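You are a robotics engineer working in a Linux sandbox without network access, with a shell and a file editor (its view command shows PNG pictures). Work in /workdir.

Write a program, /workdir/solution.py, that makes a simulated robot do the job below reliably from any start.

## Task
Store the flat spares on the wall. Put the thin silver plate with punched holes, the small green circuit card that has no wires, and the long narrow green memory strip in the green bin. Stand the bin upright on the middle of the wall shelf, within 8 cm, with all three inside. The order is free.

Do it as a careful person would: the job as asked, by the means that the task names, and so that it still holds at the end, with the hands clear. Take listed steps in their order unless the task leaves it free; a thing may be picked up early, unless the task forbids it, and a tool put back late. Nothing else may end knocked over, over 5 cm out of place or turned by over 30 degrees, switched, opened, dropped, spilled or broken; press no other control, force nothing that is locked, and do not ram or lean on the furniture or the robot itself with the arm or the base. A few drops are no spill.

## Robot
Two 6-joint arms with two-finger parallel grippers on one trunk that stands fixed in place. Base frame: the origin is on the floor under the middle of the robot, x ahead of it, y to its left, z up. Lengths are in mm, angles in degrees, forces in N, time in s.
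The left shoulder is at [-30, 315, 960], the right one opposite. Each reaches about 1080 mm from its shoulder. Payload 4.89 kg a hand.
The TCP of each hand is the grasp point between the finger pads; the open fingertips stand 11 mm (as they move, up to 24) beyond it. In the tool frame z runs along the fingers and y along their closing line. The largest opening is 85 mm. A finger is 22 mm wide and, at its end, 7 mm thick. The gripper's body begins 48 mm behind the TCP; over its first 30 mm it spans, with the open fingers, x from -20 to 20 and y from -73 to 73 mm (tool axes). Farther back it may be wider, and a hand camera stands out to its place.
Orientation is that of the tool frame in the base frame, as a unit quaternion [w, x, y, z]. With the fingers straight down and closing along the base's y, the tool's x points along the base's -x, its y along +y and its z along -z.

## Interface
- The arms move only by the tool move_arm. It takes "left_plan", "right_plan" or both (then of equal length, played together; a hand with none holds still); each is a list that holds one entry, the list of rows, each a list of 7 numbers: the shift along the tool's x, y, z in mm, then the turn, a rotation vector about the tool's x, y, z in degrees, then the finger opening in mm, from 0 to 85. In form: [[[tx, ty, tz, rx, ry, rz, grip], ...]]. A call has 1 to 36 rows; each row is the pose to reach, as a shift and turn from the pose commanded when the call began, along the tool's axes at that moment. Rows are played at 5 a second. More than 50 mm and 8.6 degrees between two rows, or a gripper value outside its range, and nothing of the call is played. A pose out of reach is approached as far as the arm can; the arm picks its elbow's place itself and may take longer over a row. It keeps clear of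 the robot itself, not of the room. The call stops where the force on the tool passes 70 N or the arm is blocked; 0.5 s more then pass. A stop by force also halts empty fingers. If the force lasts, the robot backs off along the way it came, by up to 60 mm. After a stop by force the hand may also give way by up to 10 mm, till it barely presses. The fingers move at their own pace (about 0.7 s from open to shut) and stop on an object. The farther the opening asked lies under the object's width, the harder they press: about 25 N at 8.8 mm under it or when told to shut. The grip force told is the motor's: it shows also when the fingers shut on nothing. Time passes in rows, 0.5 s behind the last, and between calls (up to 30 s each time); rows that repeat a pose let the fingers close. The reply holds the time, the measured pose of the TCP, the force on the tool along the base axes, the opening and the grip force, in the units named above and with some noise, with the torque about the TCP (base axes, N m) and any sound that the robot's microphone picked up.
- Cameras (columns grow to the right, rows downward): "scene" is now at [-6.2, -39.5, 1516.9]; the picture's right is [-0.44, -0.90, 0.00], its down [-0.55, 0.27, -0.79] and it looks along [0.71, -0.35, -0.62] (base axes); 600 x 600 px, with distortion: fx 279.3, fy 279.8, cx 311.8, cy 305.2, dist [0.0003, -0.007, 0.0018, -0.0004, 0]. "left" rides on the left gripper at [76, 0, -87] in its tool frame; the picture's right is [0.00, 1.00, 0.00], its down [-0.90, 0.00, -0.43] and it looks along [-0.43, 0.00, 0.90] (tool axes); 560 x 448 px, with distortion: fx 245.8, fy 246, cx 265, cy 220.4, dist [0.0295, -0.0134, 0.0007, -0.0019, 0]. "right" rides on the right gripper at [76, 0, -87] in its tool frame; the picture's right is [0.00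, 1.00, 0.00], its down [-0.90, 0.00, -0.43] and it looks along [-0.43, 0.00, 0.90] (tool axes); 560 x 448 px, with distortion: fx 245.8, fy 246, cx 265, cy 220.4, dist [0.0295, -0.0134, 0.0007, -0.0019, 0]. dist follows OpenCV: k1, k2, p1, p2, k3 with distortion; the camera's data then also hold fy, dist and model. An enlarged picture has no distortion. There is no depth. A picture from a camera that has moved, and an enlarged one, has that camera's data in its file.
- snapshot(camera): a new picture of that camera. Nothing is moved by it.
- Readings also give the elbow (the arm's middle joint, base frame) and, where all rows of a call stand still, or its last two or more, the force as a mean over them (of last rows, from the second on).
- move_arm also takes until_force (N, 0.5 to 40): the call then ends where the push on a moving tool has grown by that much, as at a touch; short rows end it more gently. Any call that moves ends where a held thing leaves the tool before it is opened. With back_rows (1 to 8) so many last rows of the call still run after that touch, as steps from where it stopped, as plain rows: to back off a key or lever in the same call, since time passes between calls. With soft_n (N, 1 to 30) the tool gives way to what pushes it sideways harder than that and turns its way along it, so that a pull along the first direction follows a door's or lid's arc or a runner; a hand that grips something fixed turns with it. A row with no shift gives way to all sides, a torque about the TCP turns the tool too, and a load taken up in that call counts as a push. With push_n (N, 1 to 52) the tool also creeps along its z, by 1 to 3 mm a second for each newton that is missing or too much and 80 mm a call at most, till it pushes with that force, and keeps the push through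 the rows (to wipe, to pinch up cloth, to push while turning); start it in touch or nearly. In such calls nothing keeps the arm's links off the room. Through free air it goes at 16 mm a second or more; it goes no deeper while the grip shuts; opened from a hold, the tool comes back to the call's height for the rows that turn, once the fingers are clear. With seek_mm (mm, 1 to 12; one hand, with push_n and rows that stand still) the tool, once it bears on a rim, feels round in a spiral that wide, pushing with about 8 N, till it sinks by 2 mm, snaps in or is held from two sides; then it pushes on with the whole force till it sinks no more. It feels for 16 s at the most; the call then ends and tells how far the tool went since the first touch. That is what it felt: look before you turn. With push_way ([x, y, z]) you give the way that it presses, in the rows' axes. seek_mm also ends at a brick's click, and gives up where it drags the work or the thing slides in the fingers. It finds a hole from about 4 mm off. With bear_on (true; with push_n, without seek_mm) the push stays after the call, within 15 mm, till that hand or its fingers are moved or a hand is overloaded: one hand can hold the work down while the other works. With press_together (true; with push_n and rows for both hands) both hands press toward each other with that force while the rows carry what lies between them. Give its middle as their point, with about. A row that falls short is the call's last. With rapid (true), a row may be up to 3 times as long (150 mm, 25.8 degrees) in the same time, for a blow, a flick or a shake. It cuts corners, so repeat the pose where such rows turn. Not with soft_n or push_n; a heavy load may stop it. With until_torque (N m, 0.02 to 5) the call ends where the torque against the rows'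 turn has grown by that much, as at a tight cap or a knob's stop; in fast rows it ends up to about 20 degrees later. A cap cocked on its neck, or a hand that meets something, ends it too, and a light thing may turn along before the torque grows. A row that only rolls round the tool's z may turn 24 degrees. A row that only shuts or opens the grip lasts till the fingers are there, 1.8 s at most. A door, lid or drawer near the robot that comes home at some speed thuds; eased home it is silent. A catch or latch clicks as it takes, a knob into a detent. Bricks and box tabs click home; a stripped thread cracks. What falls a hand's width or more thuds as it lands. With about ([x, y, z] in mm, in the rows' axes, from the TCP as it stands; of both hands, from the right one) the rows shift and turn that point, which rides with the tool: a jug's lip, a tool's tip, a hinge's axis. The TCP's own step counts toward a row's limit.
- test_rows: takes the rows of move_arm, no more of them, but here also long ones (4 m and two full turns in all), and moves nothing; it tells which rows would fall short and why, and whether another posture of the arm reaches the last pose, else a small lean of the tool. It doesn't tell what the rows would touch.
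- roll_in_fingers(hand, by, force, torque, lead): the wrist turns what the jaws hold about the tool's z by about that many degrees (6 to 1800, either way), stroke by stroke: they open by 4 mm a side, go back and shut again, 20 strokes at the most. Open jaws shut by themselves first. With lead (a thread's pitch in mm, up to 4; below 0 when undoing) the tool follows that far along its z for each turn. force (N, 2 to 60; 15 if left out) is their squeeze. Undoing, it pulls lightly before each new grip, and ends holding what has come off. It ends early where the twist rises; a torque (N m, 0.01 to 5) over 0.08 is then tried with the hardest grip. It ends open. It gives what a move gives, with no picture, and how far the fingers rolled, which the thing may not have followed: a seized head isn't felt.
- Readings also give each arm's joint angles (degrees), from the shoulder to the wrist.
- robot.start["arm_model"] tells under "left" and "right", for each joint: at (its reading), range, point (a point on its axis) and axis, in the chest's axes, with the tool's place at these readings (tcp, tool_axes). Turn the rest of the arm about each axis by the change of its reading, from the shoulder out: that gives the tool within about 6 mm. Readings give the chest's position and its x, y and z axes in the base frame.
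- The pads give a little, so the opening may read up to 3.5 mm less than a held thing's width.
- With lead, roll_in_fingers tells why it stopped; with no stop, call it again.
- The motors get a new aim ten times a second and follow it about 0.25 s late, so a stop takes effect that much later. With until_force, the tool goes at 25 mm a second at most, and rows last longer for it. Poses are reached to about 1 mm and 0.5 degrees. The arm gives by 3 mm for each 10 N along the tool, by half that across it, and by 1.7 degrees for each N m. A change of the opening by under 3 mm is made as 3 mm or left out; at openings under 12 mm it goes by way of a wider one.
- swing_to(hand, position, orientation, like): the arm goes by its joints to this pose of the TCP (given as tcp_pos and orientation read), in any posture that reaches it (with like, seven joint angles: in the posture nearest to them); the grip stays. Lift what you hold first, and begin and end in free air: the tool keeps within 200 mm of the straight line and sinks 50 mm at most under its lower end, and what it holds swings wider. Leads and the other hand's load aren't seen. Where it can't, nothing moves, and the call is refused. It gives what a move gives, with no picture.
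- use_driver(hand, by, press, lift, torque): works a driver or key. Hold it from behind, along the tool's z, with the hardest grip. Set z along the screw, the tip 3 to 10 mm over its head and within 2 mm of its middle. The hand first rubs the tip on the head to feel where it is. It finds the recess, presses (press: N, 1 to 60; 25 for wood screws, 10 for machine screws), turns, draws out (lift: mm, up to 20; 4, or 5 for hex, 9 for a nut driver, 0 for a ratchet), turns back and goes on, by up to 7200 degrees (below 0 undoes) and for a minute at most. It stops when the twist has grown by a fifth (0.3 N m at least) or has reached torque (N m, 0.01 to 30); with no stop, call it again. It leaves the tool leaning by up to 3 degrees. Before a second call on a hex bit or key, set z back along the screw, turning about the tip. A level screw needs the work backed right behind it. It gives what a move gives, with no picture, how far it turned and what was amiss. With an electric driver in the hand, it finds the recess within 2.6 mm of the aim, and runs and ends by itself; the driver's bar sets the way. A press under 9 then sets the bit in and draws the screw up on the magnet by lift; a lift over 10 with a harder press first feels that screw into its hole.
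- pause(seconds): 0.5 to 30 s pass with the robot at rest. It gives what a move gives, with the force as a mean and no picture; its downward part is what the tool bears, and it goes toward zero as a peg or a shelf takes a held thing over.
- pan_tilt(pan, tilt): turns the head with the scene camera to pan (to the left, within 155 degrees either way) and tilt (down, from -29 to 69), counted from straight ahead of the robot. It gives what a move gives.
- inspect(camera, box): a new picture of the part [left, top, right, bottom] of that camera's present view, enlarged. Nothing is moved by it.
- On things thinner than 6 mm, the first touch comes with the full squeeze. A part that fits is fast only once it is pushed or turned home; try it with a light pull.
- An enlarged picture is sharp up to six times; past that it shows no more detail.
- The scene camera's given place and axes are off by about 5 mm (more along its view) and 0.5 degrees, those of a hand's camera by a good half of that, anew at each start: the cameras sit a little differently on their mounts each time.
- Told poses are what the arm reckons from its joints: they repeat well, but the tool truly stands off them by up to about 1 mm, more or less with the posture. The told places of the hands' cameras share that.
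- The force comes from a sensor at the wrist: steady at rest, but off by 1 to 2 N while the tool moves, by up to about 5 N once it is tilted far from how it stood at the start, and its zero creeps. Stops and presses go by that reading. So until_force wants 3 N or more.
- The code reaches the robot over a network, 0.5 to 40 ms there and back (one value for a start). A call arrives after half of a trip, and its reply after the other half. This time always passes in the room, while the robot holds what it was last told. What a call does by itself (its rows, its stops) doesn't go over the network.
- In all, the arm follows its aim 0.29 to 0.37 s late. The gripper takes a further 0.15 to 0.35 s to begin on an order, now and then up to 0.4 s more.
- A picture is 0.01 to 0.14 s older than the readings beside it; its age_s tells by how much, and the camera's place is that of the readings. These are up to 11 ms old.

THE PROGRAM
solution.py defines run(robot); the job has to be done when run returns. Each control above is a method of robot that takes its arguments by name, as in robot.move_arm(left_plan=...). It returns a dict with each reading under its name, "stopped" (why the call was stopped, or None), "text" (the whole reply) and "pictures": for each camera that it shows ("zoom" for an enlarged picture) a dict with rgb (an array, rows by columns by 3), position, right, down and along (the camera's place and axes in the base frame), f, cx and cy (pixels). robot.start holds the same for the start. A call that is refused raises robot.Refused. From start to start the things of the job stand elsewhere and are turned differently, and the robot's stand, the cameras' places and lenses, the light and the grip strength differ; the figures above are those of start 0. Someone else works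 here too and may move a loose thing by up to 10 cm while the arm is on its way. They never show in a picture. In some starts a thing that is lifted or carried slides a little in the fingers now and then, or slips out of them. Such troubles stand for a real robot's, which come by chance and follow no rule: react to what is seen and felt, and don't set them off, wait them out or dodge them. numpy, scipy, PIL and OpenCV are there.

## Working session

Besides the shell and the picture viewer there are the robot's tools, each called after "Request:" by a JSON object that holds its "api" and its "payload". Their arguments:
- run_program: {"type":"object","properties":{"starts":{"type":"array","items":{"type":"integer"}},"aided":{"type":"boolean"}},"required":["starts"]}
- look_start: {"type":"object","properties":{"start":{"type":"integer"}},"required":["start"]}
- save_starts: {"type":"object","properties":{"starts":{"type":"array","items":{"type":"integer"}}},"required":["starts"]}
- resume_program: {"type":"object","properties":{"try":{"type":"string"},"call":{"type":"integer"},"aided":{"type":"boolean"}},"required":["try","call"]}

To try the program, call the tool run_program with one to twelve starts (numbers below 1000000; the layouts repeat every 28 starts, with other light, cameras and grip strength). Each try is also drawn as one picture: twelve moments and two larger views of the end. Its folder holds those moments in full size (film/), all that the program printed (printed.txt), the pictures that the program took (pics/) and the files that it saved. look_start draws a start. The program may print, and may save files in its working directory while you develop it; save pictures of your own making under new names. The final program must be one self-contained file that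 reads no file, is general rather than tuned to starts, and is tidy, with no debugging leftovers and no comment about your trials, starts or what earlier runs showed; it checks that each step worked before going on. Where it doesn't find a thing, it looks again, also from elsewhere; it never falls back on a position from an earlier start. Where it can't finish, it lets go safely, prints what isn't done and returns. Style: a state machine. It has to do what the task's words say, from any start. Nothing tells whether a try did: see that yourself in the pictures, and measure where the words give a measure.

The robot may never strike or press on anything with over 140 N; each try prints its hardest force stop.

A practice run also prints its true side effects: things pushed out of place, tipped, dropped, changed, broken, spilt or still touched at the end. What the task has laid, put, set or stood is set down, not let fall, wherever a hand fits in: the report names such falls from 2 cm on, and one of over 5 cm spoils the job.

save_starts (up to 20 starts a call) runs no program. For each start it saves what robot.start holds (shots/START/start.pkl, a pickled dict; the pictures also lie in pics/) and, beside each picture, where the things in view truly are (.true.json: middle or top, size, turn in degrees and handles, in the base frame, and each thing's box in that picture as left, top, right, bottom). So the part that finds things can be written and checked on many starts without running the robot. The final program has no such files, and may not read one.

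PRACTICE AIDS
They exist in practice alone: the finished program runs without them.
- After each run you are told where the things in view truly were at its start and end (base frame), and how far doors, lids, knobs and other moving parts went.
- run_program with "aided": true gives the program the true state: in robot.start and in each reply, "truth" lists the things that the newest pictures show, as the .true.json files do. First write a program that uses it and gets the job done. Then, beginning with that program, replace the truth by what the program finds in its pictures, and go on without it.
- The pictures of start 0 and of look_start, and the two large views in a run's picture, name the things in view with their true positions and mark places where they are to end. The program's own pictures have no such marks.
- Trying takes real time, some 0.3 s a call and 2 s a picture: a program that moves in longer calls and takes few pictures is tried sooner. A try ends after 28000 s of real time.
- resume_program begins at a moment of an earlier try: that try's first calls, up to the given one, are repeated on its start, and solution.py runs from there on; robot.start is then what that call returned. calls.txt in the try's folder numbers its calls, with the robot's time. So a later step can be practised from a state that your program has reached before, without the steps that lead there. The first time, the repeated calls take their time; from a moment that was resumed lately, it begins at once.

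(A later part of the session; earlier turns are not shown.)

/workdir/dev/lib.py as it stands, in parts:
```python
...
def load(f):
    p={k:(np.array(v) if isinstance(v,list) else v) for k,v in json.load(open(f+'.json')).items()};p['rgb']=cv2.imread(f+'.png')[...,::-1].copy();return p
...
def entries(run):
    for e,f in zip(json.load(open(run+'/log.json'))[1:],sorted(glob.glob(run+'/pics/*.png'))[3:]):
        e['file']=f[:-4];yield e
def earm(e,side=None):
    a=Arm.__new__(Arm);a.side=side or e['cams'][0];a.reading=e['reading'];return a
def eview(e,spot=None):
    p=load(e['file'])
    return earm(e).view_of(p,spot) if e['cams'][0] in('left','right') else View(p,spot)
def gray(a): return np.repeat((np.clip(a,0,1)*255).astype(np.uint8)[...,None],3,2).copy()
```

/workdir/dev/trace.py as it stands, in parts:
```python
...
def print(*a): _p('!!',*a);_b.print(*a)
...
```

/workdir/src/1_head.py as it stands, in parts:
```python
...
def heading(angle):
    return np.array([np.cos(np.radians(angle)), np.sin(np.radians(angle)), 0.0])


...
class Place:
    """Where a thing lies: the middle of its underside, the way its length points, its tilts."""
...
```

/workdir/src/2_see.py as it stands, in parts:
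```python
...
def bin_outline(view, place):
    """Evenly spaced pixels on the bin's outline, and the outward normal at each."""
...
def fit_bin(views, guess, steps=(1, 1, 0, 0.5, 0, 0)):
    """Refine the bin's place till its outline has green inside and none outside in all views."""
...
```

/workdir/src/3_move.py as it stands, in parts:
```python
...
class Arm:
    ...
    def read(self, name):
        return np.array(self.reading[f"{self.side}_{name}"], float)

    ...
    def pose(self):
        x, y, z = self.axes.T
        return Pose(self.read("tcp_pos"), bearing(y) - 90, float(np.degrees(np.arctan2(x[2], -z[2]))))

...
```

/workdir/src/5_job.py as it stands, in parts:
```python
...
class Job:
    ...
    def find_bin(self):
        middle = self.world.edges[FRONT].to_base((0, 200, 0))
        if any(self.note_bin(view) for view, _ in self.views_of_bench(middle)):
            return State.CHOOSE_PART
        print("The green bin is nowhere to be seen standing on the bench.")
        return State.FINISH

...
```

```bash
cd /workdir && for s in 025_start131 025_start128 024_start130 024_start125; do echo "#### $s"; grep -n "slipped" -B9 runs/$s/trace.txt | grep -v "fit_bin" | cut -c1-190; done
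```

```text
#### 025_start131
131-    fit circuit card [472.9, -704.3, 760.8] yaw 270.5 score 0.79
132-    identify circuit card [472.9, -704.5, 760.8] yaw 270.4 score 0.88
133-== grip_part circuit card cpu 28
134-     82 t170.2 r n2 [473.2, -741.3, 919.2] F[1.6, 0.2, 0.6] w71.3/0.0
135-     83 t177.4 r n9 [472.7, -741.4, 761.6] F[0.6, 0.4, -0.4] w71.3/0.0
136-     84 t180.0 r n3 [472.6, -741.4, 761.8] F[1.0, 0.0, -0.5] w55.2/23.5
137-== carry_part circuit card cpu 28
138-     85 t181.9 r n16 [473.6, -663.5, 804.5] F[1.1, 0.8, -0.6] w48.0/0.0 stopped in row 7 (right hand): the held thing left the tool; the commanded 
139:!! The circuit card slipped out of the fingers.
--
174-    fit circuit card [463.7, -705.3, 760.9] yaw 270.9 score 0.78
175-    identify circuit card [463.8, -705.4, 760.9] yaw 270.9 score 0.87
176-== grip_part circuit card cpu 32
177-     110 t226.4 r n2 [464.3, -740.7, 920.0] F[0.8, 0.4, -0.1] w71.3/0.0
178-     111 t233.6 r n9 [464.4, -740.6, 761.0] F[0.7, 0.4, 0.6] w71.3/0.1
179-     112 t236.0 r n3 [464.5, -740.6, 761.1] F[0.9, 0.5, 3.0] w55.2/23.9
180-== carry_part circuit card cpu 32
181-     113 t238.8 r n16 [464.0, -658.3, 887.0] F[1.5, 0.2, -0.5] w48.0/0.0 stopped in row 12 (right hand): the held thing left the tool; the commanded
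182:!! The circuit card slipped out of the fingers.
#### 025_start128
166-    fit circuit card [368.1, -752.2, 751.2] yaw 269.8 score 0.78
167-    identify circuit card [368.1, -752.2, 751.2] yaw 269.8 score 0.87
168-== grip_part circuit card cpu 27
169-     108 t230.8 r n2 [367.7, -787.7, 919.9] F[-0.2, -0.3, 0.3] w71.2/0.2
170-     109 t237.9 r n9 [367.9, -787.4, 761.4] F[-0.1, -0.4, 0.2] w71.2/0.1
171-     110 t240.1 r n3 [367.8, -787.4, 761.5] F[-0.2, -0.4, 0.2] w54.7/18.0
172-== carry_part circuit card cpu 27
173-     111 t243.1 r n16 [368.6, -700.6, 912.4] F[-0.4, -0.3, -0.1] w47.9/0.0 stopped in row 13 (right hand): the held thing left the tool; the commanded
174:!! The circuit card slipped out of the fingers.
#### 024_start130
65-    fit silver plate [247.6, 154.6, 761.9] yaw 178.4 score 0.85
66-    identify silver plate [248.0, 155.0, 761.9] yaw 177.7 score 0.87
67-== grip_part silver plate cpu 20
68-     38 t83.7 r n2 [210.6, 156.0, 919.0] F[0.2, -0.2, 0.0] w69.4/0.0
69-     39 t90.7 r n9 [210.0, 156.2, 762.8] F[-0.1, 0.2, -0.2] w69.4/0.0
70-     40 t92.5 r n3 [210.0, 156.1, 762.9] F[0.0, 0.2, 0.4] w47.6/11.1
71-== carry_part silver plate cpu 20
72-     41 t94.8 r n18 [290.3, 156.3, 846.6] F[0.5, -0.6, 0.3] w41.5/0.0 stopped in row 10 (right hand): the held thing left the tool; the commanded
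73:!! The silver plate slipped out of the fingers.
--
226-    fit memory strip [444.4, -651.7, 757.8] yaw 269.8 score 0.77
227-    identify memory strip [444.4, -651.7, 757.8] yaw 269.8 score 0.87
228-== grip_part memory strip cpu 40
229-     145 t291.1 r n2 [443.9, -689.7, 920.8] F[0.3, 0.0, 0.4] w46.2/0.1
230-     146 t298.1 r n9 [443.4, -689.2, 764.2] F[-0.2, -0.1, 0.4] w46.2/0.0
231-     147 t300.3 r n3 [443.3, -689.2, 764.4] F[0.0, 0.2, 0.2] w29.6/8.6
232-== carry_part memory strip cpu 40
233-     148 t304.0 r n17 [444.1, -610.0, 983.2] F[0.0, 0.0, 0.5] w25.5/0.0 heard: thud stopped in row 17 (right hand): the held thing left the tool; the commanded
234:!! The memory strip slipped out of the fingers.
#### 024_start125
192-    fit memory strip [429.8, -654.9, 763.9] yaw 269.9 score 0.75
193-    identify memory strip [429.9, -654.9, 763.9] yaw 270.0 score 0.87
194-== grip_part memory strip cpu 34
195-     125 t264.1 r n2 [429.9, -691.7, 919.7] F[-0.2, 0.7, 0.0] w46.1/0.0
196-     126 t271.2 r n9 [430.4, -689.5, 765.0] F[0.3, 0.2, 0.2] w46.1/0.0
197-     127 t273.4 r n3 [430.4, -689.4, 765.1] F[0.4, 0.1, 0.3] w29.5/12.7
198-== carry_part memory strip cpu 34
199-     128 t276.7 r n17 [430.0, -611.1, 951.2] F[-0.2, 0.6, -0.2] w24.8/0.1 stopped in row 15 (right hand): the held thing left the tool; the commanded
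200:!! The memory strip slipped out of the fingers.
```

Request:
{"api": "run_program", "payload": {"starts": [135,136,137,138,1000,1001,1002,1003,1004,1005,1006,1007]}}

```text
start 135: the program ran to its end; ended at 1280 s after 754 calls; force stops 0; side effects: pressed on parts shelf with the arm or base; picture: runs/026_start135/film.png
truly, at the start (base frame, mm): port plate middle [420.0, 236.0, 761.0], turned 17.0 degrees; board bin middle [430.0, -170.0, 802.0], turned 0.0 degrees; scrap card middle [318.0, -561.0, 766.0], turned -180.0 degrees; memory module middle [505.0, -476.0, 761.0], turned -104.0 degrees; parts shelf top [900.0, -180.0, 1198.0], turned -90.0 degrees
truly, at the end (base frame, mm): port plate middle [431.0, -162.0, 765.0], turned -180.0 degrees; board bin middle [430.0, -170.0, 802.0], turned 0.0 degrees; scrap card middle [428.0, -136.0, 776.0], turned 90.0 degrees; memory module middle [425.0, -185.0, 768.0], turned 90.0 degrees; parts shelf top [900.0, -180.0, 1198.0], turned -90.0 degrees
truly, parts that move: supply rocker switch turns from -11 (shut) to 11 (open) degrees: -11 at the start, -11 to -11 on the way, -11 at the end; supply fan wheel turns from 0 (shut) to 360 (open) degrees: 0 at the start, 0 to 0 on the way, 0 at the end; scrap scale tare button slides from 0 (shut) to 2 (open) mm: -0 at the start, -0 to -0 on the way, -0 at the end; grey switchboard switch turns from -11 (shut) to 11 (open) degrees: -11 at the start, -11 to -11 on the way, -11 at the end
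The memory strip is nowhere to be seen; it is left for later.
CARRY_PART: the bin isn't under the hand
The circuit card has taken too many tries; it is left for later.
The memory strip is nowhere to be seen; it is left for later.
FIND_PART: the left hand didn't get through
FIND_PART: the left hand didn't get through
The circuit card has taken too many tries; it is left for later.
The memory strip is nowhere to be seen; it is left for later.
FIND_PART: the left hand didn't get through
FIND_PART: the left hand didn't get through
FIND_BIN: the left hand didn't get through
Not done: the memory strip wasn't seen in the bin; the circuit card wasn't seen in the bin; the bin doesn't stand on the middle of the shelf
findS surv chooP measE apprP shifP apprP shifP apprP gripP carrP layP checP chooP measE apprP shifP apprP gripP carrP layP checP findB chooP measE apprP findP chooP measE apprP shifP apprP shifP apprP gripP carrP reco findB chooP measE apprP apprP shifP apprP gripP carrP layP checP findB chooP measE apprP findP measE apprP findP measE apprP findP measE apprP findP measE chooP findP measE apprP findP measE apprP findP measE apprP findP measE apprP findP chooP measE apprP findP measE apprP findP measE apprP findP reco findB chooP findP measE apprP findP measE apprP findP measE apprP findP reco findB chooP findP measE apprP findP measE apprP findP measE apprP chooP findP measE apprP findP measE apprP findP measE apprP findP measE apprP findP chooP measE apprP findP measE apprP findP measE apprP findP reco findB chooP findP measE apprP findP measE apprP findP measE apprP findP reco findB fini

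start 136: the program ran to its end; ended at 306 s after 143 calls; force stops 0; side effects: none; picture: runs/026_start136/film.png
truly, at the start (base frame, mm): port plate middle [775.0, -86.0, 761.0], turned -120.0 degrees; board bin middle [608.0, -353.0, 802.0], turned -45.0 degrees; scrap card middle [453.0, -471.0, 766.0], turned -109.0 degrees; memory module middle [380.0, -414.0, 761.0], turned -137.0 degrees; parts shelf top [934.0, -693.0, 1198.0], turned -135.0 degrees
truly, at the end (base frame, mm): port plate middle [930.0, -687.0, 1203.0], turned -45.0 degrees; board bin middle [927.0, -686.0, 1240.0], turned -44.0 degrees; scrap card middle [954.0, -663.0, 1214.0], turned -134.0 degrees; memory module middle [922.0, -694.0, 1206.0], turned 46.0 degrees; parts shelf top [934.0, -693.0, 1198.0], turned -135.0 degrees
truly, parts that move: supply rocker switch turns from -11 (shut) to 11 (open) degrees: -11 at the start, -11 to -11 on the way, -11 at the end
Done: all three spares are in the bin on the shelf.
findS surv chooP findP measE apprP shifP apprP apprP shifP apprP gripP carrP layP checP chooP measE apprP shifP apprP gripP carrP layP checP chooP measE apprP shifP apprP gripP carrP layP checP chooP checC apprB gripB carrB stanB checB fini

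start 137: the program ran to its end; ended at 294 s after 135 calls; force stops 0; side effects: none; picture: runs/026_start137/film.png
truly, at the start (base frame, mm): port plate middle [469.0, 72.0, 761.0], turned -123.0 degrees; board bin middle [380.0, -120.0, 802.0], turned 0.0 degrees; scrap card middle [456.0, -327.0, 766.0], turned 169.0 degrees; memory module middle [296.0, -319.0, 761.0], turned 112.0 degrees; parts shelf top [850.0, -130.0, 1198.0], turned -90.0 degrees
truly, at the end (base frame, mm): port plate middle [847.0, -132.0, 1203.0], turned 179.0 degrees; board bin middle [844.0, -134.0, 1240.0], turned 0.0 degrees; scrap card middle [845.0, -103.0, 1214.0], turned -91.0 degrees; memory module middle [845.0, -145.0, 1206.0], turned 90.0 degrees
truly, parts that move: tick key slides from 0 (shut) to 4 (open) mm: -0 at the start, -0 to -0 on the way, -0 at the end; esc key slides from 0 (shut) to 4 (open) mm: -0 at the start, -0 to -0 on the way, -0 at the end; ctrl key slides from 0 (shut) to 4 (open) mm: -0 at the start, -0 to -0 on the way, -0 at the end; shift key slides from 0 (shut) to 4 (open) mm: -0 at the start, -0 to -0 on the way, -0 at the end; sys key slides from 0 (shut) to 4 (open) mm: -0 at the start, -0 to -0 on the way, -0 at the end; caps key slides from 0 (shut) to 4 (open) mm: -0 at the start, -0 to -0 on the way, -0 at the end; tab key slides from 0 (shut) to 4 (open) mm: -0 at the start, -0 to -0 on the way, -0 at the end; alt key slides from 0 (shut) to 4 (open) mm: -0 at the start, -0 to -0 on the way, -0 at the end
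Done: all three spares are in the bin on the shelf.
findS surv chooP measE apprP shifP apprP gripP carrP layP checP chooP measE apprP findE apprP shifP apprP gripP carrP layP checP chooP measE apprP shifP apprP gripP carrP layP checP chooP checC apprB gripB carrB stanB checB fini

start 138: the program ran to its end; ended at 282 s after 130 calls; force stops 0; side effects: none; picture: runs/026_start138/film.png
truly, at the start (base frame, mm): port plate middle [340.0, 212.0, 761.0], turned 61.0 degrees; board bin middle [380.0, -120.0, 802.0], turned 0.0 degrees; scrap card middle [451.0, -463.0, 766.0], turned -14.0 degrees; memory module middle [352.0, -343.0, 761.0], turned 172.0 degrees; parts shelf top [850.0, -130.0, 1198.0], turned -90.0 degrees
truly, at the end (base frame, mm): port plate middle [845.0, -128.0, 1203.0], turned -1.0 degrees; board bin middle [844.0, -130.0, 1240.0], turned 0.0 degrees; scrap card middle [845.0, -100.0, 1214.0], turned -91.0 degrees; memory module middle [844.0, -142.0, 1206.0], turned 90.0 degrees
truly, parts that move: supply rocker switch turns from -11 (shut) to 11 (open) degrees: -11 at the start, -11 to -11 on the way, -11 at the end; scrap scale tare button slides from 0 (shut) to 2 (open) mm: -0 at the start, -0 to -0 on the way, -0 at the end; compact computer power key slides from 0 (shut) to 3 (open) mm: -0 at the start, -0 to -0 on the way, -0 at the end
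Done: all three spares are in the bin on the shelf.
findS surv chooP measE apprP shifP apprP gripP carrP layP checP chooP measE apprP findE apprP shifP apprP gripP carrP layP checP chooP measE apprP shifP apprP gripP carrP layP checP chooP checC apprB gripB carrB stanB checB fini

start 1000: the program ran to its end; ended at 335 s after 163 calls; force stops 0; side effects: none; picture: runs/026_start1000/film.png
truly, at the start (base frame, mm): port plate middle [397.0, 229.0, 761.0], turned -77.0 degrees; board bin middle [430.0, -170.0, 802.0], turned 0.0 degrees; scrap card middle [498.0, -598.0, 766.0], turned -33.0 degrees; memory module middle [355.0, -410.0, 761.0], turned 149.0 degrees; parts shelf top [900.0, -180.0, 1198.0], turned -90.0 degrees
truly, at the end (base frame, mm): board bin middle [896.0, -181.0, 1240.0], turned 0.0 degrees; parts shelf top [900.0, -180.0, 1198.0], turned -90.0 degrees
truly, parts that move: supply rocker switch turns from -11 (shut) to 11 (open) degrees: -11 at the start, -11 to -11 on the way, -11 at the end; scrap scale tare button slides from 0 (shut) to 2 (open) mm: -0 at the start, -0 to -0 on the way, -0 at the end; compact computer power key slides from 0 (shut) to 3 (open) mm: -0 at the start, -0 to -0 on the way, -0 at the end
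The bin slipped out of the fingers.
Done: all three spares are in the bin on the shelf.
findS surv chooP measE apprP shifP apprP gripP carrP layP checP chooP measE apprP findE apprP shifP apprP gripP carrP layP checP chooP measE apprP shifP apprP gripP carrP layP checP chooP checC apprB gripB carrB checB findB chooP checC apprB gripB carrB stanB checB fini

start 1001: the program ran to its end; ended at 307 s after 138 calls; force stops 0; side effects: none; picture: runs/026_start1001/film.png
truly, at the start (base frame, mm): port plate middle [410.0, 215.0, 761.0], turned -130.0 degrees; board bin middle [430.0, -170.0, 802.0], turned 0.0 degrees; scrap card middle [352.0, -502.0, 766.0], turned 34.0 degrees; memory module middle [493.0, -524.0, 761.0], turned 62.0 degrees; parts shelf top [900.0, -180.0, 1198.0], turned -90.0 degrees
truly, at the end (base frame, mm): port plate middle [903.0, -184.0, 1203.0], turned 0.0 degrees; board bin middle [901.0, -186.0, 1240.0], turned 0.0 degrees; scrap card middle [906.0, -151.0, 1214.0], turned -88.0 degrees; memory module middle [906.0, -197.0, 1206.0], turned 89.0 degrees
truly, parts that move: supply rocker switch turns from -11 (shut) to 11 (open) degrees: -11 at the start, -11 to -11 on the way, -11 at the end; scrap scale tare button slides from 0 (shut) to 2 (open) mm: -0 at the start, -0 to -0 on the way, -0 at the end; compact computer power key slides from 0 (shut) to 3 (open) mm: -0 at the start, -0 to -0 on the way, -0 at the end
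Done: all three spares are in the bin on the shelf.
findS surv chooP measE apprP shifP apprP gripP carrP layP checP chooP measE apprP findE apprP shifP apprP gripP carrP layP checP chooP measE apprP shifP apprP shifP apprP gripP carrP layP checP chooP checC apprB gripB carrB stanB checB fini

start 1002: the program ran to its end; ended at 359 s after 168 calls; force stops 0; side effects: none; picture: runs/026_start1002/film.png
truly, at the start (base frame, mm): port plate middle [363.0, 217.0, 761.0], turned 46.0 degrees; board bin middle [380.0, -120.0, 802.0], turned 0.0 degrees; scrap card middle [295.0, -557.0, 766.0], turned 68.0 degrees; memory module middle [345.0, -386.0, 761.0], turned 146.0 degrees; parts shelf top [850.0, -130.0, 1198.0], turned -90.0 degrees
truly, at the end (base frame, mm): port plate middle [850.0, -129.0, 1203.0], turned 0.0 degrees; board bin middle [849.0, -130.0, 1240.0], turned 0.0 degrees; scrap card middle [852.0, -94.0, 1214.0], turned -90.0 degrees; memory module middle [853.0, -139.0, 1206.0], turned 89.0 degrees
truly, parts that move: supply rocker switch turns from -11 (shut) to 11 (open) degrees: -11 at the start, -11 to -11 on the way, -11 at the end; ctrl key slides from 0 (shut) to 4 (open) mm: -0 at the start, -0 to -0 on the way, -0 at the end; shift key slides from 0 (shut) to 4 (open) mm: -0 at the start, -0 to -0 on the way, -0 at the end; caps key slides from 0 (shut) to 4 (open) mm: -0 at the start, -0 to -0 on the way, -0 at the end; tab key slides from 0 (shut) to 4 (open) mm: -0 at the start, -0 to -0 on the way, -0 at the end; tick key slides from 0 (shut) to 4 (open) mm: -0 at the start, -0 to -0 on the way, -0 at the end; compact computer power key slides from 0 (shut) to 3 (open) mm: -0 at the start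, -0 to -0 on the way, -0 at the end
The memory strip slipped out of the fingers.
Done: all three spares are in the bin on the shelf.
findS surv chooP measE apprP shifP apprP gripP carrP layP checP chooP measE apprP findE apprP shifP apprP shifP apprP gripP carrP checP findP measE apprP shifP apprP gripP carrP layP checP chooP measE apprP shifP apprP gripP carrP layP checP chooP checC apprB gripB carrB stanB checB fini

start 1003: the program ran to its end; ended at 1219 s after 705 calls; force stops 0; side effects: none; picture: runs/026_start1003/film.png
truly, at the start (base frame, mm): port plate middle [420.0, 236.0, 761.0], turned 18.0 degrees; board bin middle [430.0, -170.0, 802.0], turned 0.0 degrees; scrap card middle [318.0, -561.0, 766.0], turned -180.0 degrees; memory module middle [505.0, -476.0, 761.0], turned -104.0 degrees; parts shelf top [900.0, -180.0, 1198.0], turned -90.0 degrees
truly, at the end (base frame, mm): port plate middle [904.0, -182.0, 1203.0], turned -179.0 degrees; board bin middle [905.0, -179.0, 1240.0], turned -179.0 degrees; scrap card middle [905.0, -216.0, 1214.0], turned 92.0 degrees; memory module middle [905.0, -166.0, 1206.0], turned -89.0 degrees
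truly, parts that move: supply rocker switch turns from -11 (shut) to 11 (open) degrees: -11 at the start, -11 to -11 on the way, -11 at the end; supply fan wheel turns from 0 (shut) to 360 (open) degrees: 0 at the start, 0 to 0 on the way, 0 at the end; scrap scale tare button slides from 0 (shut) to 2 (open) mm: -0 at the start, -0 to -0 on the way, -0 at the end; grey switchboard switch turns from -11 (shut) to 11 (open) degrees: -11 at the start, -11 to -11 on the way, -11 at the end
The memory strip is nowhere to be seen; it is left for later.
The circuit card is nowhere to be seen; it is left for later.
The memory strip is nowhere to be seen; it is left for later.
The circuit card is nowhere to be seen; it is left for later.
The memory strip is nowhere to be seen; it is left for later.
FIND_PART: the left hand didn't get through
FIND_PART: the left hand didn't get through
The circuit card has taken too many tries; it is left for later.
The memory strip is nowhere to be seen; it is given up.
FIND_PART: the left hand didn't get through
FIND_PART: the left hand didn't get through
The circuit card has taken too many tries; it is given up.
Not done: the memory strip wasn't seen in the bin; the circuit card wasn't seen in the bin
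findS surv chooP measE apprP shifP apprP gripP carrP layP checP chooP measE apprP shifP apprP gripP carrP layP checP findB chooP measE apprP findP chooP measE apprP shifP apprP gripP carrP layP checP findB chooP measE apprP findP measE apprP findP measE apprP findP measE apprP findP chooP findP chooP findP measE apprP findP measE apprP findP measE apprP findP measE apprP findP measE apprP findP chooP findP chooP findP measE apprP findP measE apprP findP measE apprP findP reco findB chooP findP measE apprP findP measE apprP findP measE apprP findP reco findB chooP findP measE apprP findP measE apprP chooP findP chooP measE apprP findP measE apprP findP measE apprP findP reco findB chooP findP measE apprP findP measE apprP findP measE apprP findP measE apprP findP reco findB chooP findP measE apprP findP measE apprP chooP checC apprB gripB carrB stanB checB fini

start 1004: the program ran to its end; ended at 371 s after 182 calls; force stops 0; side effects: none; picture: runs/026_start1004/film.png
truly, at the start (base frame, mm): port plate middle [775.0, -86.0, 761.0], turned -120.0 degrees; board bin middle [608.0, -353.0, 802.0], turned -45.0 degrees; scrap card middle [453.0, -471.0, 766.0], turned -109.0 degrees; memory module middle [380.0, -414.0, 761.0], turned -137.0 degrees; parts shelf top [934.0, -693.0, 1198.0], turned -135.0 degrees
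truly, at the end (base frame, mm): port plate middle [939.0, -690.0, 1203.0], turned 134.0 degrees; board bin middle [936.0, -695.0, 1240.0], turned -45.0 degrees; scrap card middle [960.0, -674.0, 1214.0], turned -134.0 degrees; memory module middle [929.0, -702.0, 1206.0], turned -136.0 degrees; parts shelf top [934.0, -693.0, 1198.0], turned -135.0 degrees
truly, parts that move: supply rocker switch turns from -11 (shut) to 11 (open) degrees: -11 at the start, -11 to -11 on the way, -11 at the end; ctrl key slides from 0 (shut) to 4 (open) mm: -0 at the start, -0 to -0 on the way, -0 at the end; shift key slides from 0 (shut) to 4 (open) mm: -0 at the start, -0 to -0 on the way, -0 at the end; caps key slides from 0 (shut) to 4 (open) mm: -0 at the start, -0 to -0 on the way, -0 at the end; tab key slides from 0 (shut) to 4 (open) mm: -0 at the start, -0 to -0 on the way, -0 at the end; tick key slides from 0 (shut) to 4 (open) mm: -0 at the start, -0 to -0 on the way, -0 at the end; compact computer power key slides from 0 (shut) to 3 (open) mm: -0 at the start, -0 to -0 on the way, -0 at the end; esc key slides from 0 (shut) to 4 (open) mm: -0 at the start, -0 to -0 on the way, -0 at the end
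Done: all three spares are in the bin on the shelf.
findS surv chooP findP measE apprP shifP apprP gripP carrP layP checP chooP measE apprP findE apprP shifP apprP apprP shifP apprP shifP apprP gripP carrP layP checP chooP measE apprP shifP apprP shifP apprP shifP apprP gripP carrP layP checP chooP checC apprB gripB carrB stanB checB fini

start 1005: the program ran to its end; ended at 376 s after 174 calls; force stops 0; side effects: none; picture: runs/026_start1005/film.png
truly, at the start (base frame, mm): port plate middle [469.0, 72.0, 761.0], turned -123.0 degrees; board bin middle [380.0, -120.0, 802.0], turned 0.0 degrees; scrap card middle [456.0, -327.0, 766.0], turned 169.0 degrees; memory module middle [296.0, -319.0, 761.0], turned 112.0 degrees; parts shelf top [850.0, -130.0, 1198.0], turned -90.0 degrees
truly, at the end (base frame, mm): port plate middle [848.0, -119.0, 1203.0], turned -178.0 degrees; board bin middle [850.0, -128.0, 1240.0], turned 1.0 degrees; scrap card middle [848.0, -95.0, 1214.0], turned -91.0 degrees; memory module middle [849.0, -140.0, 1206.0], turned 90.0 degrees
truly, parts that move: ctrl key slides from 0 (shut) to 4 (open) mm: -0 at the start, -0 to -0 on the way, -0 at the end; shift key slides from 0 (shut) to 4 (open) mm: -0 at the start, -0 to -0 on the way, -0 at the end; caps key slides from 0 (shut) to 4 (open) mm: -0 at the start, -0 to -0 on the way, -0 at the end; sys key slides from 0 (shut) to 4 (open) mm: -0 at the start, -0 to -0 on the way, -0 at the end; tab key slides from 0 (shut) to 4 (open) mm: -0 at the start, -0 to -0 on the way, -0 at the end; tick key slides from 0 (shut) to 4 (open) mm: -0 at the start, -0 to -0 on the way, -0 at the end; alt key slides from 0 (shut) to 4 (open) mm: -0 at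 the start, -0 to -0 on the way, -0 at the end; a key slides from 0 (shut) to 4 (open) mm: -0 at the start, -0 to -0 on the way, -0 at the end
Done: all three spares are in the bin on the shelf.
findS surv chooP measE apprP shifP apprP shifP apprP gripP carrP layP checP chooP measE apprP findE apprP shifP apprP gripP carrP layP checP chooP measE apprP shifP apprP shifP apprP shifP apprP shifP apprP gripP carrP layP checP chooP checC apprB gripB carrB stanB checB fini

start 1006: the program ran to its end; ended at 295 s after 131 calls; force stops 0; side effects: none; picture: runs/026_start1006/film.png
truly, at the start (base frame, mm): port plate middle [340.0, 212.0, 761.0], turned 61.0 degrees; board bin middle [380.0, -120.0, 802.0], turned 0.0 degrees; scrap card middle [451.0, -463.0, 766.0], turned -14.0 degrees; memory module middle [352.0, -343.0, 761.0], turned 172.0 degrees; parts shelf top [850.0, -130.0, 1198.0], turned -90.0 degrees
truly, at the end (base frame, mm): port plate middle [849.0, -134.0, 1203.0], turned 0.0 degrees; board bin middle [848.0, -131.0, 1240.0], turned 0.0 degrees; scrap card middle [849.0, -99.0, 1214.0], turned -91.0 degrees; memory module middle [848.0, -142.0, 1206.0], turned 90.0 degrees
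truly, parts that move: supply rocker switch turns from -11 (shut) to 11 (open) degrees: -11 at the start, -11 to -11 on the way, -11 at the end; compact computer power key slides from 0 (shut) to 3 (open) mm: -0 at the start, -0 to -0 on the way, -0 at the end
Done: all three spares are in the bin on the shelf.
findS surv chooP measE apprP shifP apprP gripP carrP layP checP chooP measE apprP findE apprP shifP apprP gripP carrP layP checP chooP measE apprP shifP apprP gripP carrP layP checP chooP checC apprB gripB carrB stanB checB fini

start 1007: the program ran to its end; ended at 294 s after 136 calls; force stops 0; side effects: none; picture: runs/026_start1007/film.png
truly, at the start (base frame, mm): port plate middle [423.0, 122.0, 761.0], turned 80.0 degrees; board bin middle [380.0, -120.0, 802.0], turned 0.0 degrees; scrap card middle [428.0, -467.0, 766.0], turned 154.0 degrees; memory module middle [362.0, -360.0, 761.0], turned -54.0 degrees; parts shelf top [850.0, -130.0, 1198.0], turned -90.0 degrees
truly, at the end (base frame, mm): port plate middle [847.0, -127.0, 1203.0], turned 179.0 degrees; board bin middle [845.0, -129.0, 1240.0], turned -1.0 degrees; scrap card middle [847.0, -96.0, 1211.0], turned -92.0 degrees; memory module middle [847.0, -137.0, 1216.0], turned -89.0 degrees; parts shelf top [850.0, -130.0, 1198.0], turned -90.0 degrees
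truly, parts that move: supply rocker switch turns from -11 (shut) to 11 (open) degrees: -11 at the start, -11 to -11 on the way, -11 at the end; compact computer power key slides from 0 (shut) to 3 (open) mm: -0 at the start, -0 to -0 on the way, -0 at the end
The memory strip lies where no hand gets at it; it is left for later.
Done: all three spares are in the bin on the shelf.
findS surv chooP measE apprP shifP apprP gripP carrP layP checP chooP measE apprP findE apprP chooP measE apprP shifP apprP gripP carrP layP checP chooP measE apprP shifP apprP gripP carrP layP checP chooP checC apprB gripB carrB stanB checB fini
```

```bash
cd /workdir && for s in 026_start135 026_start1003; do echo "#### $s"; grep -n "== carry_part memory" -A52 runs/$s/trace.txt | head -54 | cut -c1-150; done
```

```text
#### 026_start135
113:== carry_part memory strip cpu 16
114-     71 t166.1 r n17 [338.0, -357.4, 980.8] F[-0.7, -0.3, -0.1] w29.5/14.9
115-     73 t169.4 r n13 [425.0, -145.0, 981.7] F[-0.3, 0.3, -0.9] w29.5/14.7
116-     74 snapshot #12
117-    fit_bin  [427.4, -170.1, 759.6] yaw 89.7 score 0.95
118-== lay_part memory strip cpu 17
119-     75 t170.5 r n2 [428.0, -145.5, 981.4] F[-0.4, 0.1, -0.5] w29.5/14.5
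120-     76 t179.8 r n24 [425.9, -145.6, 792.8] F[-0.5, 0.5, 0.7] w29.5/15.2 stopped in row 18 (right hand): touch
121-     77 t180.9 r n2 [426.0, -145.2, 794.1] F[-0.4, 0.3, -0.2] w29.5/14.7
122-     78 t182.6 r n3 [425.9, -145.2, 794.1] F[-0.3, 0.3, 0.0] w35.5/0.1
123-     79 t184.6 r n7 [426.1, -145.6, 919.8] F[-0.6, 0.4, -0.6] w35.5/0.1
124-== check_part memory strip cpu 17
125-     81 t187.9 r n13 [459.5, -170.6, 959.2] F[-0.4, 0.2, 1.3] w85.2/0.1
126-     82 snapshot #13
127-    fit_bin  [428.6, -166.9, 759.6] yaw 89.7 score 0.62
128-    find_bin  [428.5, -166.9, 759.6] yaw 269.8 score 0.62
129-== find_bin memory strip cpu 17
130-     84 t189.8 r n4 [506.7, -177.4, 1039.2] F[-0.9, 0.0, 1.1] w85.2/0.1
131-     85 snapshot #14
132-    fit_bin  [427.9, -171.2, 759.6] yaw 90.0 score 0.92
133-== choose_part memory strip cpu 17
134-== measure_edge memory strip cpu 17
135-     87 t192.2 r n8 [247.9, -170.7, 1009.1] F[0.2, 0.1, 1.3] w84.8/0.1
136-     88 snapshot #15
137-    find_edge  [272.8, -175.6, 759.6] yaw -90.3 score 0.31 stretch [-370.0, 350.0]
138-== approach_part memory strip cpu 17
139-     90 t194.4 r n7 [459.8, -170.9, 959.4] F[-1.2, 0.2, 1.4] w85.2/0.1
140-     91 snapshot #16
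141-    fit_bin  [428.7, -166.6, 759.6] yaw 89.4 score 0.62
142-    fit memory strip [562.5, -248.6, 721.2] yaw 335.9 score 0.12
143-    identify memory strip none
144-== find_part memory strip cpu 18
145-     93 t196.7 r n4 [458.7, -169.6, 1040.9] F[-1.4, 0.6, 1.4] w85.2/0.1
146-     94 snapshot #17
147-    fit_bin  [426.4, -168.3, 759.6] yaw 89.6 score 0.79
148-    fit_bin  [426.3, -168.2, 759.6] yaw 89.6 score 0.79
149-    find memory strip [568.4, -275.1, 759.6] yaw 52.7 score 0.25
150-     96 t199.0 r n2 [495.3, -176.8, 1038.7] F[-1.0, 0.4, 1.4] w85.2/0.0
151-     97 snapshot #18
152-    fit_bin  [427.3, -170.4, 759.6] yaw 89.9 score 0.89
153-    fit_bin  [427.3, -170.5, 759.6] yaw 89.9 score 0.89
154-    find memory strip [570.5, -277.1, 759.6] yaw 58.6 score 0.21
155-     99 t202.8 r n9 [494.7, 103.5, 1040.1] F[-1.3, 0.0, 1.2] w85.2/0.1
156-     100 snapshot #19
157-    fit_bin  [424.5, -175.5, 759.6] yaw 90.2 score 0.92
158-    fit_bin  [424.5, -175.6, 759.6] yaw 90.2 score 0.92
159-    find memory strip [658.6, 247.8, 759.6] yaw 166.6 score 0.46
160-     102 t207.8 r n16 [494.1, -456.5, 1038.3] F[-0.7, 0.2, 1.1] w85.2/0.0
161-     103 snapshot #20
162-    fit_bin  [427.3, -172.7, 759.6] yaw 89.8 score 0.87
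163-    fit_bin  [427.1, -172.5, 759.6] yaw 90.1 score 0.86
164-    find memory strip [271.6, -575.8, 759.6] yaw 0.5 score 0.50
165-     105 t214.3 r n23 [483.4, 355.7, 1039.8] F[-0.8, 0.4, 0.4] w84.8/0.1
#### 026_start1003
100:== carry_part memory strip cpu 15
101-     61 t147.7 r n17 [339.9, -362.0, 982.8] F[-0.3, -0.5, 0.1] w29.4/16.0
102-     63 t151.0 r n13 [430.9, -141.7, 981.6] F[0.4, 0.4, -1.5] w29.4/16.2
103-     64 snapshot #11
104-    fit_bin  [429.2, -171.9, 759.9] yaw 90.0 score 0.92
105-== lay_part memory strip cpu 15
106-     65 t152.2 r n2 [429.3, -146.0, 981.3] F[0.6, 0.9, -1.6] w29.4/16.1
107-     66 t161.5 r n24 [429.2, -145.5, 792.8] F[1.1, 1.0, -0.3] w29.4/15.9 stopped in row 18 (right hand): touch
108-     67 t162.6 r n2 [429.3, -145.2, 794.1] F[0.5, 0.9, -1.1] w29.4/15.9
109-     68 t164.2 r n3 [429.4, -145.3, 794.1] F[0.5, 0.7, -1.4] w35.6/0.1
110-     69 t166.3 r n7 [429.3, -144.6, 919.3] F[0.6, 0.8, -1.9] w35.6/0.0
111-== check_part memory strip cpu 15
112-     71 t169.6 r n13 [461.8, -171.7, 960.1] F[-0.5, -1.0, 0.6] w85.2/0.1
113-     72 snapshot #12
114-    fit_bin  [431.4, -165.2, 759.9] yaw 90.0 score 0.57
115-    find_bin  [432.7, -165.2, 759.9] yaw 90.1 score 0.53
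116-== find_bin memory strip cpu 16
117-     74 t171.5 r n4 [507.3, -182.9, 1040.2] F[-1.0, -1.0, 0.6] w85.2/0.1
118-     75 snapshot #13
119-    fit_bin  [431.4, -165.8, 759.9] yaw 89.3 score 0.72
120-== choose_part memory strip cpu 16
121-== measure_edge memory strip cpu 16
122-     77 t173.9 r n8 [248.3, -176.2, 1009.6] F[-0.3, -0.8, 1.1] w85.2/0.2
123-     78 snapshot #14
124-    find_edge  [275.8, -182.9, 759.9] yaw -90.0 score 0.20 stretch [-370.0, 110.0]
125-== approach_part memory strip cpu 16
126-     80 t176.2 r n7 [461.5, -172.0, 959.2] F[-0.9, -0.8, 1.0] w85.2/0.1
127-     81 snapshot #15
128-    fit_bin  [432.8, -165.3, 759.9] yaw 90.4 score 0.53
129-    fit memory strip [563.8, -244.4, 726.3] yaw 337.1 score 0.11
130-    identify memory strip none
131-== find_part memory strip cpu 17
132-     83 t178.3 r n4 [461.0, -171.9, 1040.6] F[-0.6, -0.6, 0.7] w85.2/0.1
133-     84 snapshot #16
134-    fit_bin  [428.2, -165.2, 759.9] yaw 89.6 score 0.77
135-    fit_bin  [428.0, -165.2, 759.9] yaw 89.9 score 0.77
136-    find memory strip [575.4, -272.8, 759.9] yaw 57.2 score 0.22
137-     86 t180.7 r n2 [497.5, -182.4, 1039.2] F[-0.8, -0.9, 0.9] w85.2/0.0
138-     87 snapshot #17
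139-    fit_bin  [430.7, -165.5, 759.9] yaw 89.7 score 0.75
140-    fit_bin  [430.7, -165.4, 759.9] yaw 89.7 score 0.75
141-    find memory strip [574.0, -273.3, 759.9] yaw 58.9 score 0.19
142-     89 t184.5 r n9 [497.6, 96.2, 1039.3] F[-0.8, -1.1, 1.1] w85.2/0.1
143-     90 snapshot #18
144-    fit_bin  [432.4, -172.8, 759.9] yaw 92.9 score 0.74
145-    fit_bin  [432.3, -172.8, 759.9] yaw 92.9 score 0.73
146-    find memory strip [705.9, 211.9, 759.9] yaw 8.8 score 0.43
147-     92 t189.6 r n16 [497.7, -462.3, 1039.4] F[-0.6, -0.7, 1.0] w85.2/0.2
148-     93 snapshot #19
149-    fit_bin  [428.9, -168.3, 759.9] yaw 89.8 score 0.95
150-    fit_bin  [429.0, -168.3, 759.9] yaw 89.8 score 0.95
151-    find memory strip [276.9, -573.5, 759.9] yaw 0.3 score 0.49
152-     95 t196.2 r n23 [481.6, 349.1, 1042.8] F[-0.4, 0.3, -0.1] w85.2/0.0
```

```bash
cd /workdir && cat dev/lib.py; cat dev/t_bin.py; for s in 026_start135 026_start1003; do ls runs/$s/pics | grep png | sed -n 10,19p | tr '\n' ' '; echo; done
```

```text
import pickle,json,glob,time,sys,os
exec(''.join(open(f).read() for f in sorted(glob.glob('/workdir/src/[1-5]_*.py'))))
np.set_printoptions(precision=1,suppress=True,linewidth=200)
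def load(f):
    p={k:(np.array(v) if isinstance(v,list) else v) for k,v in json.load(open(f+'.json')).items()};p['rgb']=cv2.imread(f+'.png')[...,::-1].copy();return p
NAMES={PLATE:('port plate',90),STRIP:('memory module',180),CARD:('scrap card',0),'bin':('board bin',90)}
def tplace(e,key):
    t=e['truth'].get(NAMES[key][0])
    return t and Place(np.array([*t['centre'][:2],t['foot_top_z'][0]]),t['yaw']+NAMES[key][1])
def entries(run):
    for e,f in zip(json.load(open(run+'/log.json'))[1:],sorted(glob.glob(run+'/pics/*.png'))[3:]):
        e['file']=f[:-4];yield e
def earm(e,side=None):
    a=Arm.__new__(Arm);a.side=side or e['cams'][0];a.reading=e['reading'];return a
def eview(e,spot=None):
    p=load(e['file'])
    return earm(e).view_of(p,spot) if e['cams'][0] in('left','right') else View(p,spot)
def gray(a): return np.repeat((np.clip(a,0,1)*255).astype(np.uint8)[...,None],3,2).copy()
exec(open('/workdir/dev/lib.py').read())
seen=set()
for s in range(28):
    T={}
    for c in ['scene','left','right']:
        for t in json.load(open(f'/workdir/shots/{s}/pics/000_{c}.true.json'))['things']: T.setdefault(t['name'],t)
    class R: start=pickle.load(open(f'/workdir/shots/{s}/start.pkl','rb'))
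    w=World();arms=[Arm(R,'left'),Arm(R,'right')];P=Planner(w,arms);e=dict(truth=T);arms[0].kinematics.keep_off(arms[1].kinematics);arms[1].kinematics.keep_off(arms[0].kinematics)
    w.bench_height=760;b0=tplace(e,'bin');B=Place(b0.at,b0.yaw-180)
    if tuple(b0.at) in seen: continue
    seen.add(tuple(b0.at));w.shelf=Place(B.to_base((10,475,438)),B.yaw);bad=[]
    for r,a,t in product((50,100),range(0,360,45),(-12,0,12)):
        w.bin=Place(b0.at+r*heading(a),b0.yaw+t)
        if not any(P.bin_carries()): bad.append((r,a,t))
    print(s,b0.at,bad)
053_left.png 063_left.png 068_right.png 072_right.png 084_right.png 094_right.png 103_right.png 107_right.png 110_right.png 113_right.png 
051_left.png 056_right.png 060_right.png 072_right.png 082_right.png 092_right.png 096_right.png 099_right.png 102_right.png 105_right.png 
```

```bash
cd /workdir && cat > /tmp/v1.py <<'EOF'
exec(open('/workdir/dev/lib.py').read())
rows=[]
for run,n in (('runs/026_start135',82),('runs/026_start1003',72)):
    e=[e for e in entries(run) if e['n']==n][0]
    b=Place(np.array([430,-170,760.]),90)
    v=eview(e,b.at)
    im=cv2.imread(e['file']+'.png')
    g=gray(v.green/0.4+0.25);g[v.visible==0]//=2
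    for p in bin_outline(v,b)[0][::4]: cv2.circle(g,tuple(int(x) for x in p),1,(0,0,255),-1)
    rows.append(np.hstack([im,g]))
cv2.imwrite('/tmp/v1.png',np.vstack(rows))
EOF
python3 /tmp/v1.py
```

```text
(no output)
```

View /tmp/v1.png

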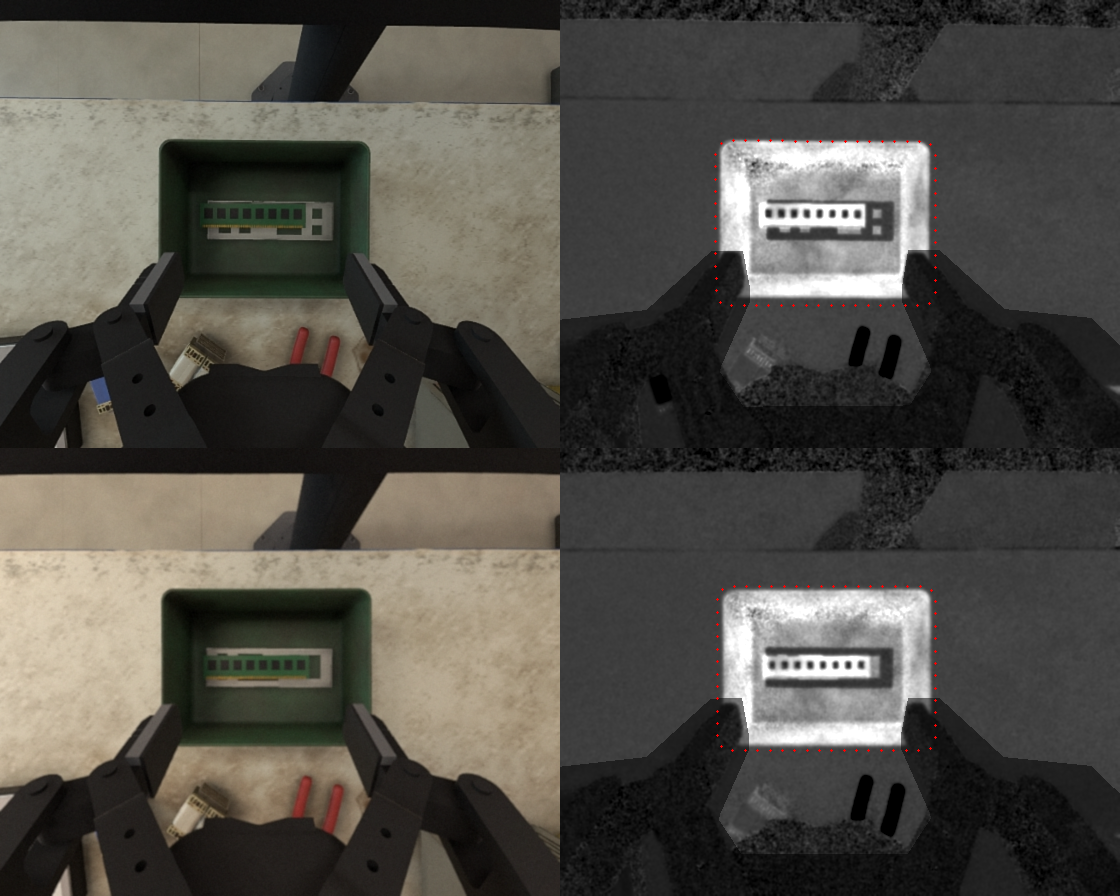

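```bash
cd /workdir && cat > /tmp/v2.py <<'EOF'
exec(open('/workdir/dev/lib.py').read())
for s in range(28):
    T={}
    for c in ['scene','left','right']:
        for t in json.load(open(f'/workdir/shots/{s}/pics/000_{c}.true.json'))['things']: T.setdefault(t['name'],t)
    p=json.load(open(f'/workdir/shots/{s}/pics/000_right.json'))
    print(s,T['board bin'].get('size'),round(p['f'],1),p['cx'],p['cy'],p['dist'][:2],p.get('model'))
EOF
python3 /tmp/v2.py | sed -n '1,3p;22,26p'
cat > /tmp/v3.py <<'EOF'
exec(open('/workdir/dev/lib.py').read())
for run in sorted(glob.glob('runs/02[3-6]_*')):
    o={}
    for e in entries(run):
        if e['state'].startswith('check_part') and e['cams'][0] not in o:
            a=earm(e);spot=np.r_[(a.pose.at-32*heading(a.pose.yaw))[:2],760]
            v=eview(e,spot);b=find_bin(v,760);f=fit_bin([v],b,(1,1,1,.5,0,0))
            o[e['cams'][0]]=f'{b.score:.2f} dz {f.at[2]-760:.1f} {f.score:.2f}'
    s=int(run.split('start')[1]);print(s%28,s,o)
EOF
python3 /tmp/v3.py | sort -n
```

```text
0 [150.0, 200.0, 85.0] 245.8 265.0 220.4 [0.0295, -0.0134] radial
1 [150.0, 200.0, 85.0] 245.8 265.0 220.4 [0.0295, -0.0134] radial
2 [150.0, 200.0, 85.0] 245.8 265.0 220.4 [0.0295, -0.0134] radial
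21 [150.0, 200.0, 85.0] 245.8 265.0 220.4 [0.0295, -0.0134] radial
22 [150.0, 200.0, 85.0] 245.8 265.0 220.4 [0.0295, -0.0134] radial
23 [150.0, 200.0, 85.0] 245.8 265.0 220.4 [0.0295, -0.0134] radial
24 [150.0, 200.0, 85.0] 245.8 265.0 220.4 [0.0295, -0.0134] radial
25 [150.0, 200.0, 85.0] 245.8 265.0 220.4 [0.0295, -0.0134] radial
0 112 {'right': '0.97 dz 2.5 0.97'}
0 56 {'right': '0.94 dz -7.8 0.97'}
1 113 {'right': '0.98 dz -5.5 0.97'}
2 114 {'left': '0.96 dz -7.2 0.97', 'right': '0.98 dz -4.7 0.98'}
3 115 {'left': '0.98 dz -1.1 0.98', 'right': '0.98 dz 2.1 0.98'}
4 116 {'right': '0.92 dz -7.8 0.97'}
5 117 {'right': '0.96 dz -3.7 0.96'}
6 118 {'right': '0.89 dz -9.6 0.98'}
7 119 {'right': '0.98 dz -0.9 0.98'}
7 63 {'left': '0.98 dz -2.8 0.98', 'right': '0.97 dz -5.2 0.97'}
8 120 {'right': '0.98 dz -5.6 0.97'}
9 121 {'right': '0.98 dz -0.9 0.98'}
10 122 {'right': '0.97 dz -2.5 0.97'}
11 123 {'right': '0.97 dz -1.2 0.97'}
11 67 {'right': '0.97 dz -2.2 0.97'}
12 124 {'left': '0.96 dz 0.7 0.96', 'right': '0.98 dz -4.1 0.98'}
12 68 {'right': '0.98 dz -3.0 0.98'}
13 125 {'right': '0.96 dz -3.0 0.96'}
14 126 {'left': '0.97 dz -4.2 0.97', 'right': '0.97 dz -7.4 0.97'}
15 127 {'left': '0.84 dz -7.3 0.89', 'right': '0.92 dz -3.4 0.94'}
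15 71 {'left': '0.90 dz 1.8 0.89', 'right': '0.94 dz -2.4 0.95'}
16 128 {'right': '0.68 dz -10.9 0.98'}
17 129 {'left': '0.91 dz -8.9 0.98', 'right': '0.99 dz -6.1 0.99'}
17 73 {'left': '0.98 dz -4.5 0.97', 'right': '0.98 dz 0.2 0.98'}
18 130 {'right': '0.88 dz -8.6 0.97'}
19 131 {'right': '0.98 dz 2.5 0.98'}
19 75 {'right': '0.98 dz -0.1 0.98'}
20 1000 {'right': '0.98 dz -0.2 0.98'}
20 132 {'left': '0.97 dz -4.0 0.97', 'right': '0.99 dz -0.8 0.99'}
20 76 {'right': '0.98 dz 0.6 0.98'}
21 1001 {'left': '0.98 dz 0.5 0.98', 'right': '0.97 dz -4.0 0.97'}
21 133 {'left': '0.98 dz -4.0 0.98', 'right': '0.92 dz -8.5 0.98'}
21 77 {'right': '0.97 dz -4.7 0.97'}
22 1002 {'right': '0.69 dz -10.8 0.98'}
22 134 {'right': '0.95 dz -7.5 0.98'}
22 78 {'right': '0.97 dz -2.2 0.97'}
23 1003 {'left': '0.98 dz -1.8 0.98', 'right': '0.53 dz -13.3 0.98'}
23 135 {'left': '0.99 dz -1.7 0.99', 'right': '0.59 dz -12.0 0.98'}
23 79 {'left': '0.88 dz -8.1 0.97', 'right': '0.96 dz 1.9 0.97'}
24 1004 {'right': '0.99 dz -1.3 0.99'}
24 136 {'right': '0.94 dz -7.7 0.98'}
25 1005 {'left': '0.52 dz -1.6 0.51', 'right': '0.98 dz -4.8 0.98'}
25 137 {'left': '0.96 dz -5.0 0.97', 'right': '0.98 dz 0.1 0.98'}
26 1006 {'left': '0.80 dz -9.3 0.97', 'right': '0.97 dz -3.6 0.97'}
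26 138 {'right': '0.98 dz 0.0 0.98'}
26 82 {'left': '0.97 dz -1.8 0.98', 'right': '0.98 dz -3.9 0.97'}
27 1007 {'right': '0.98 dz -3.4 0.98'}
27 139 {'left': '0.97 dz 2.3 0.98', 'right': '0.90 dz -8.7 0.98'}
```

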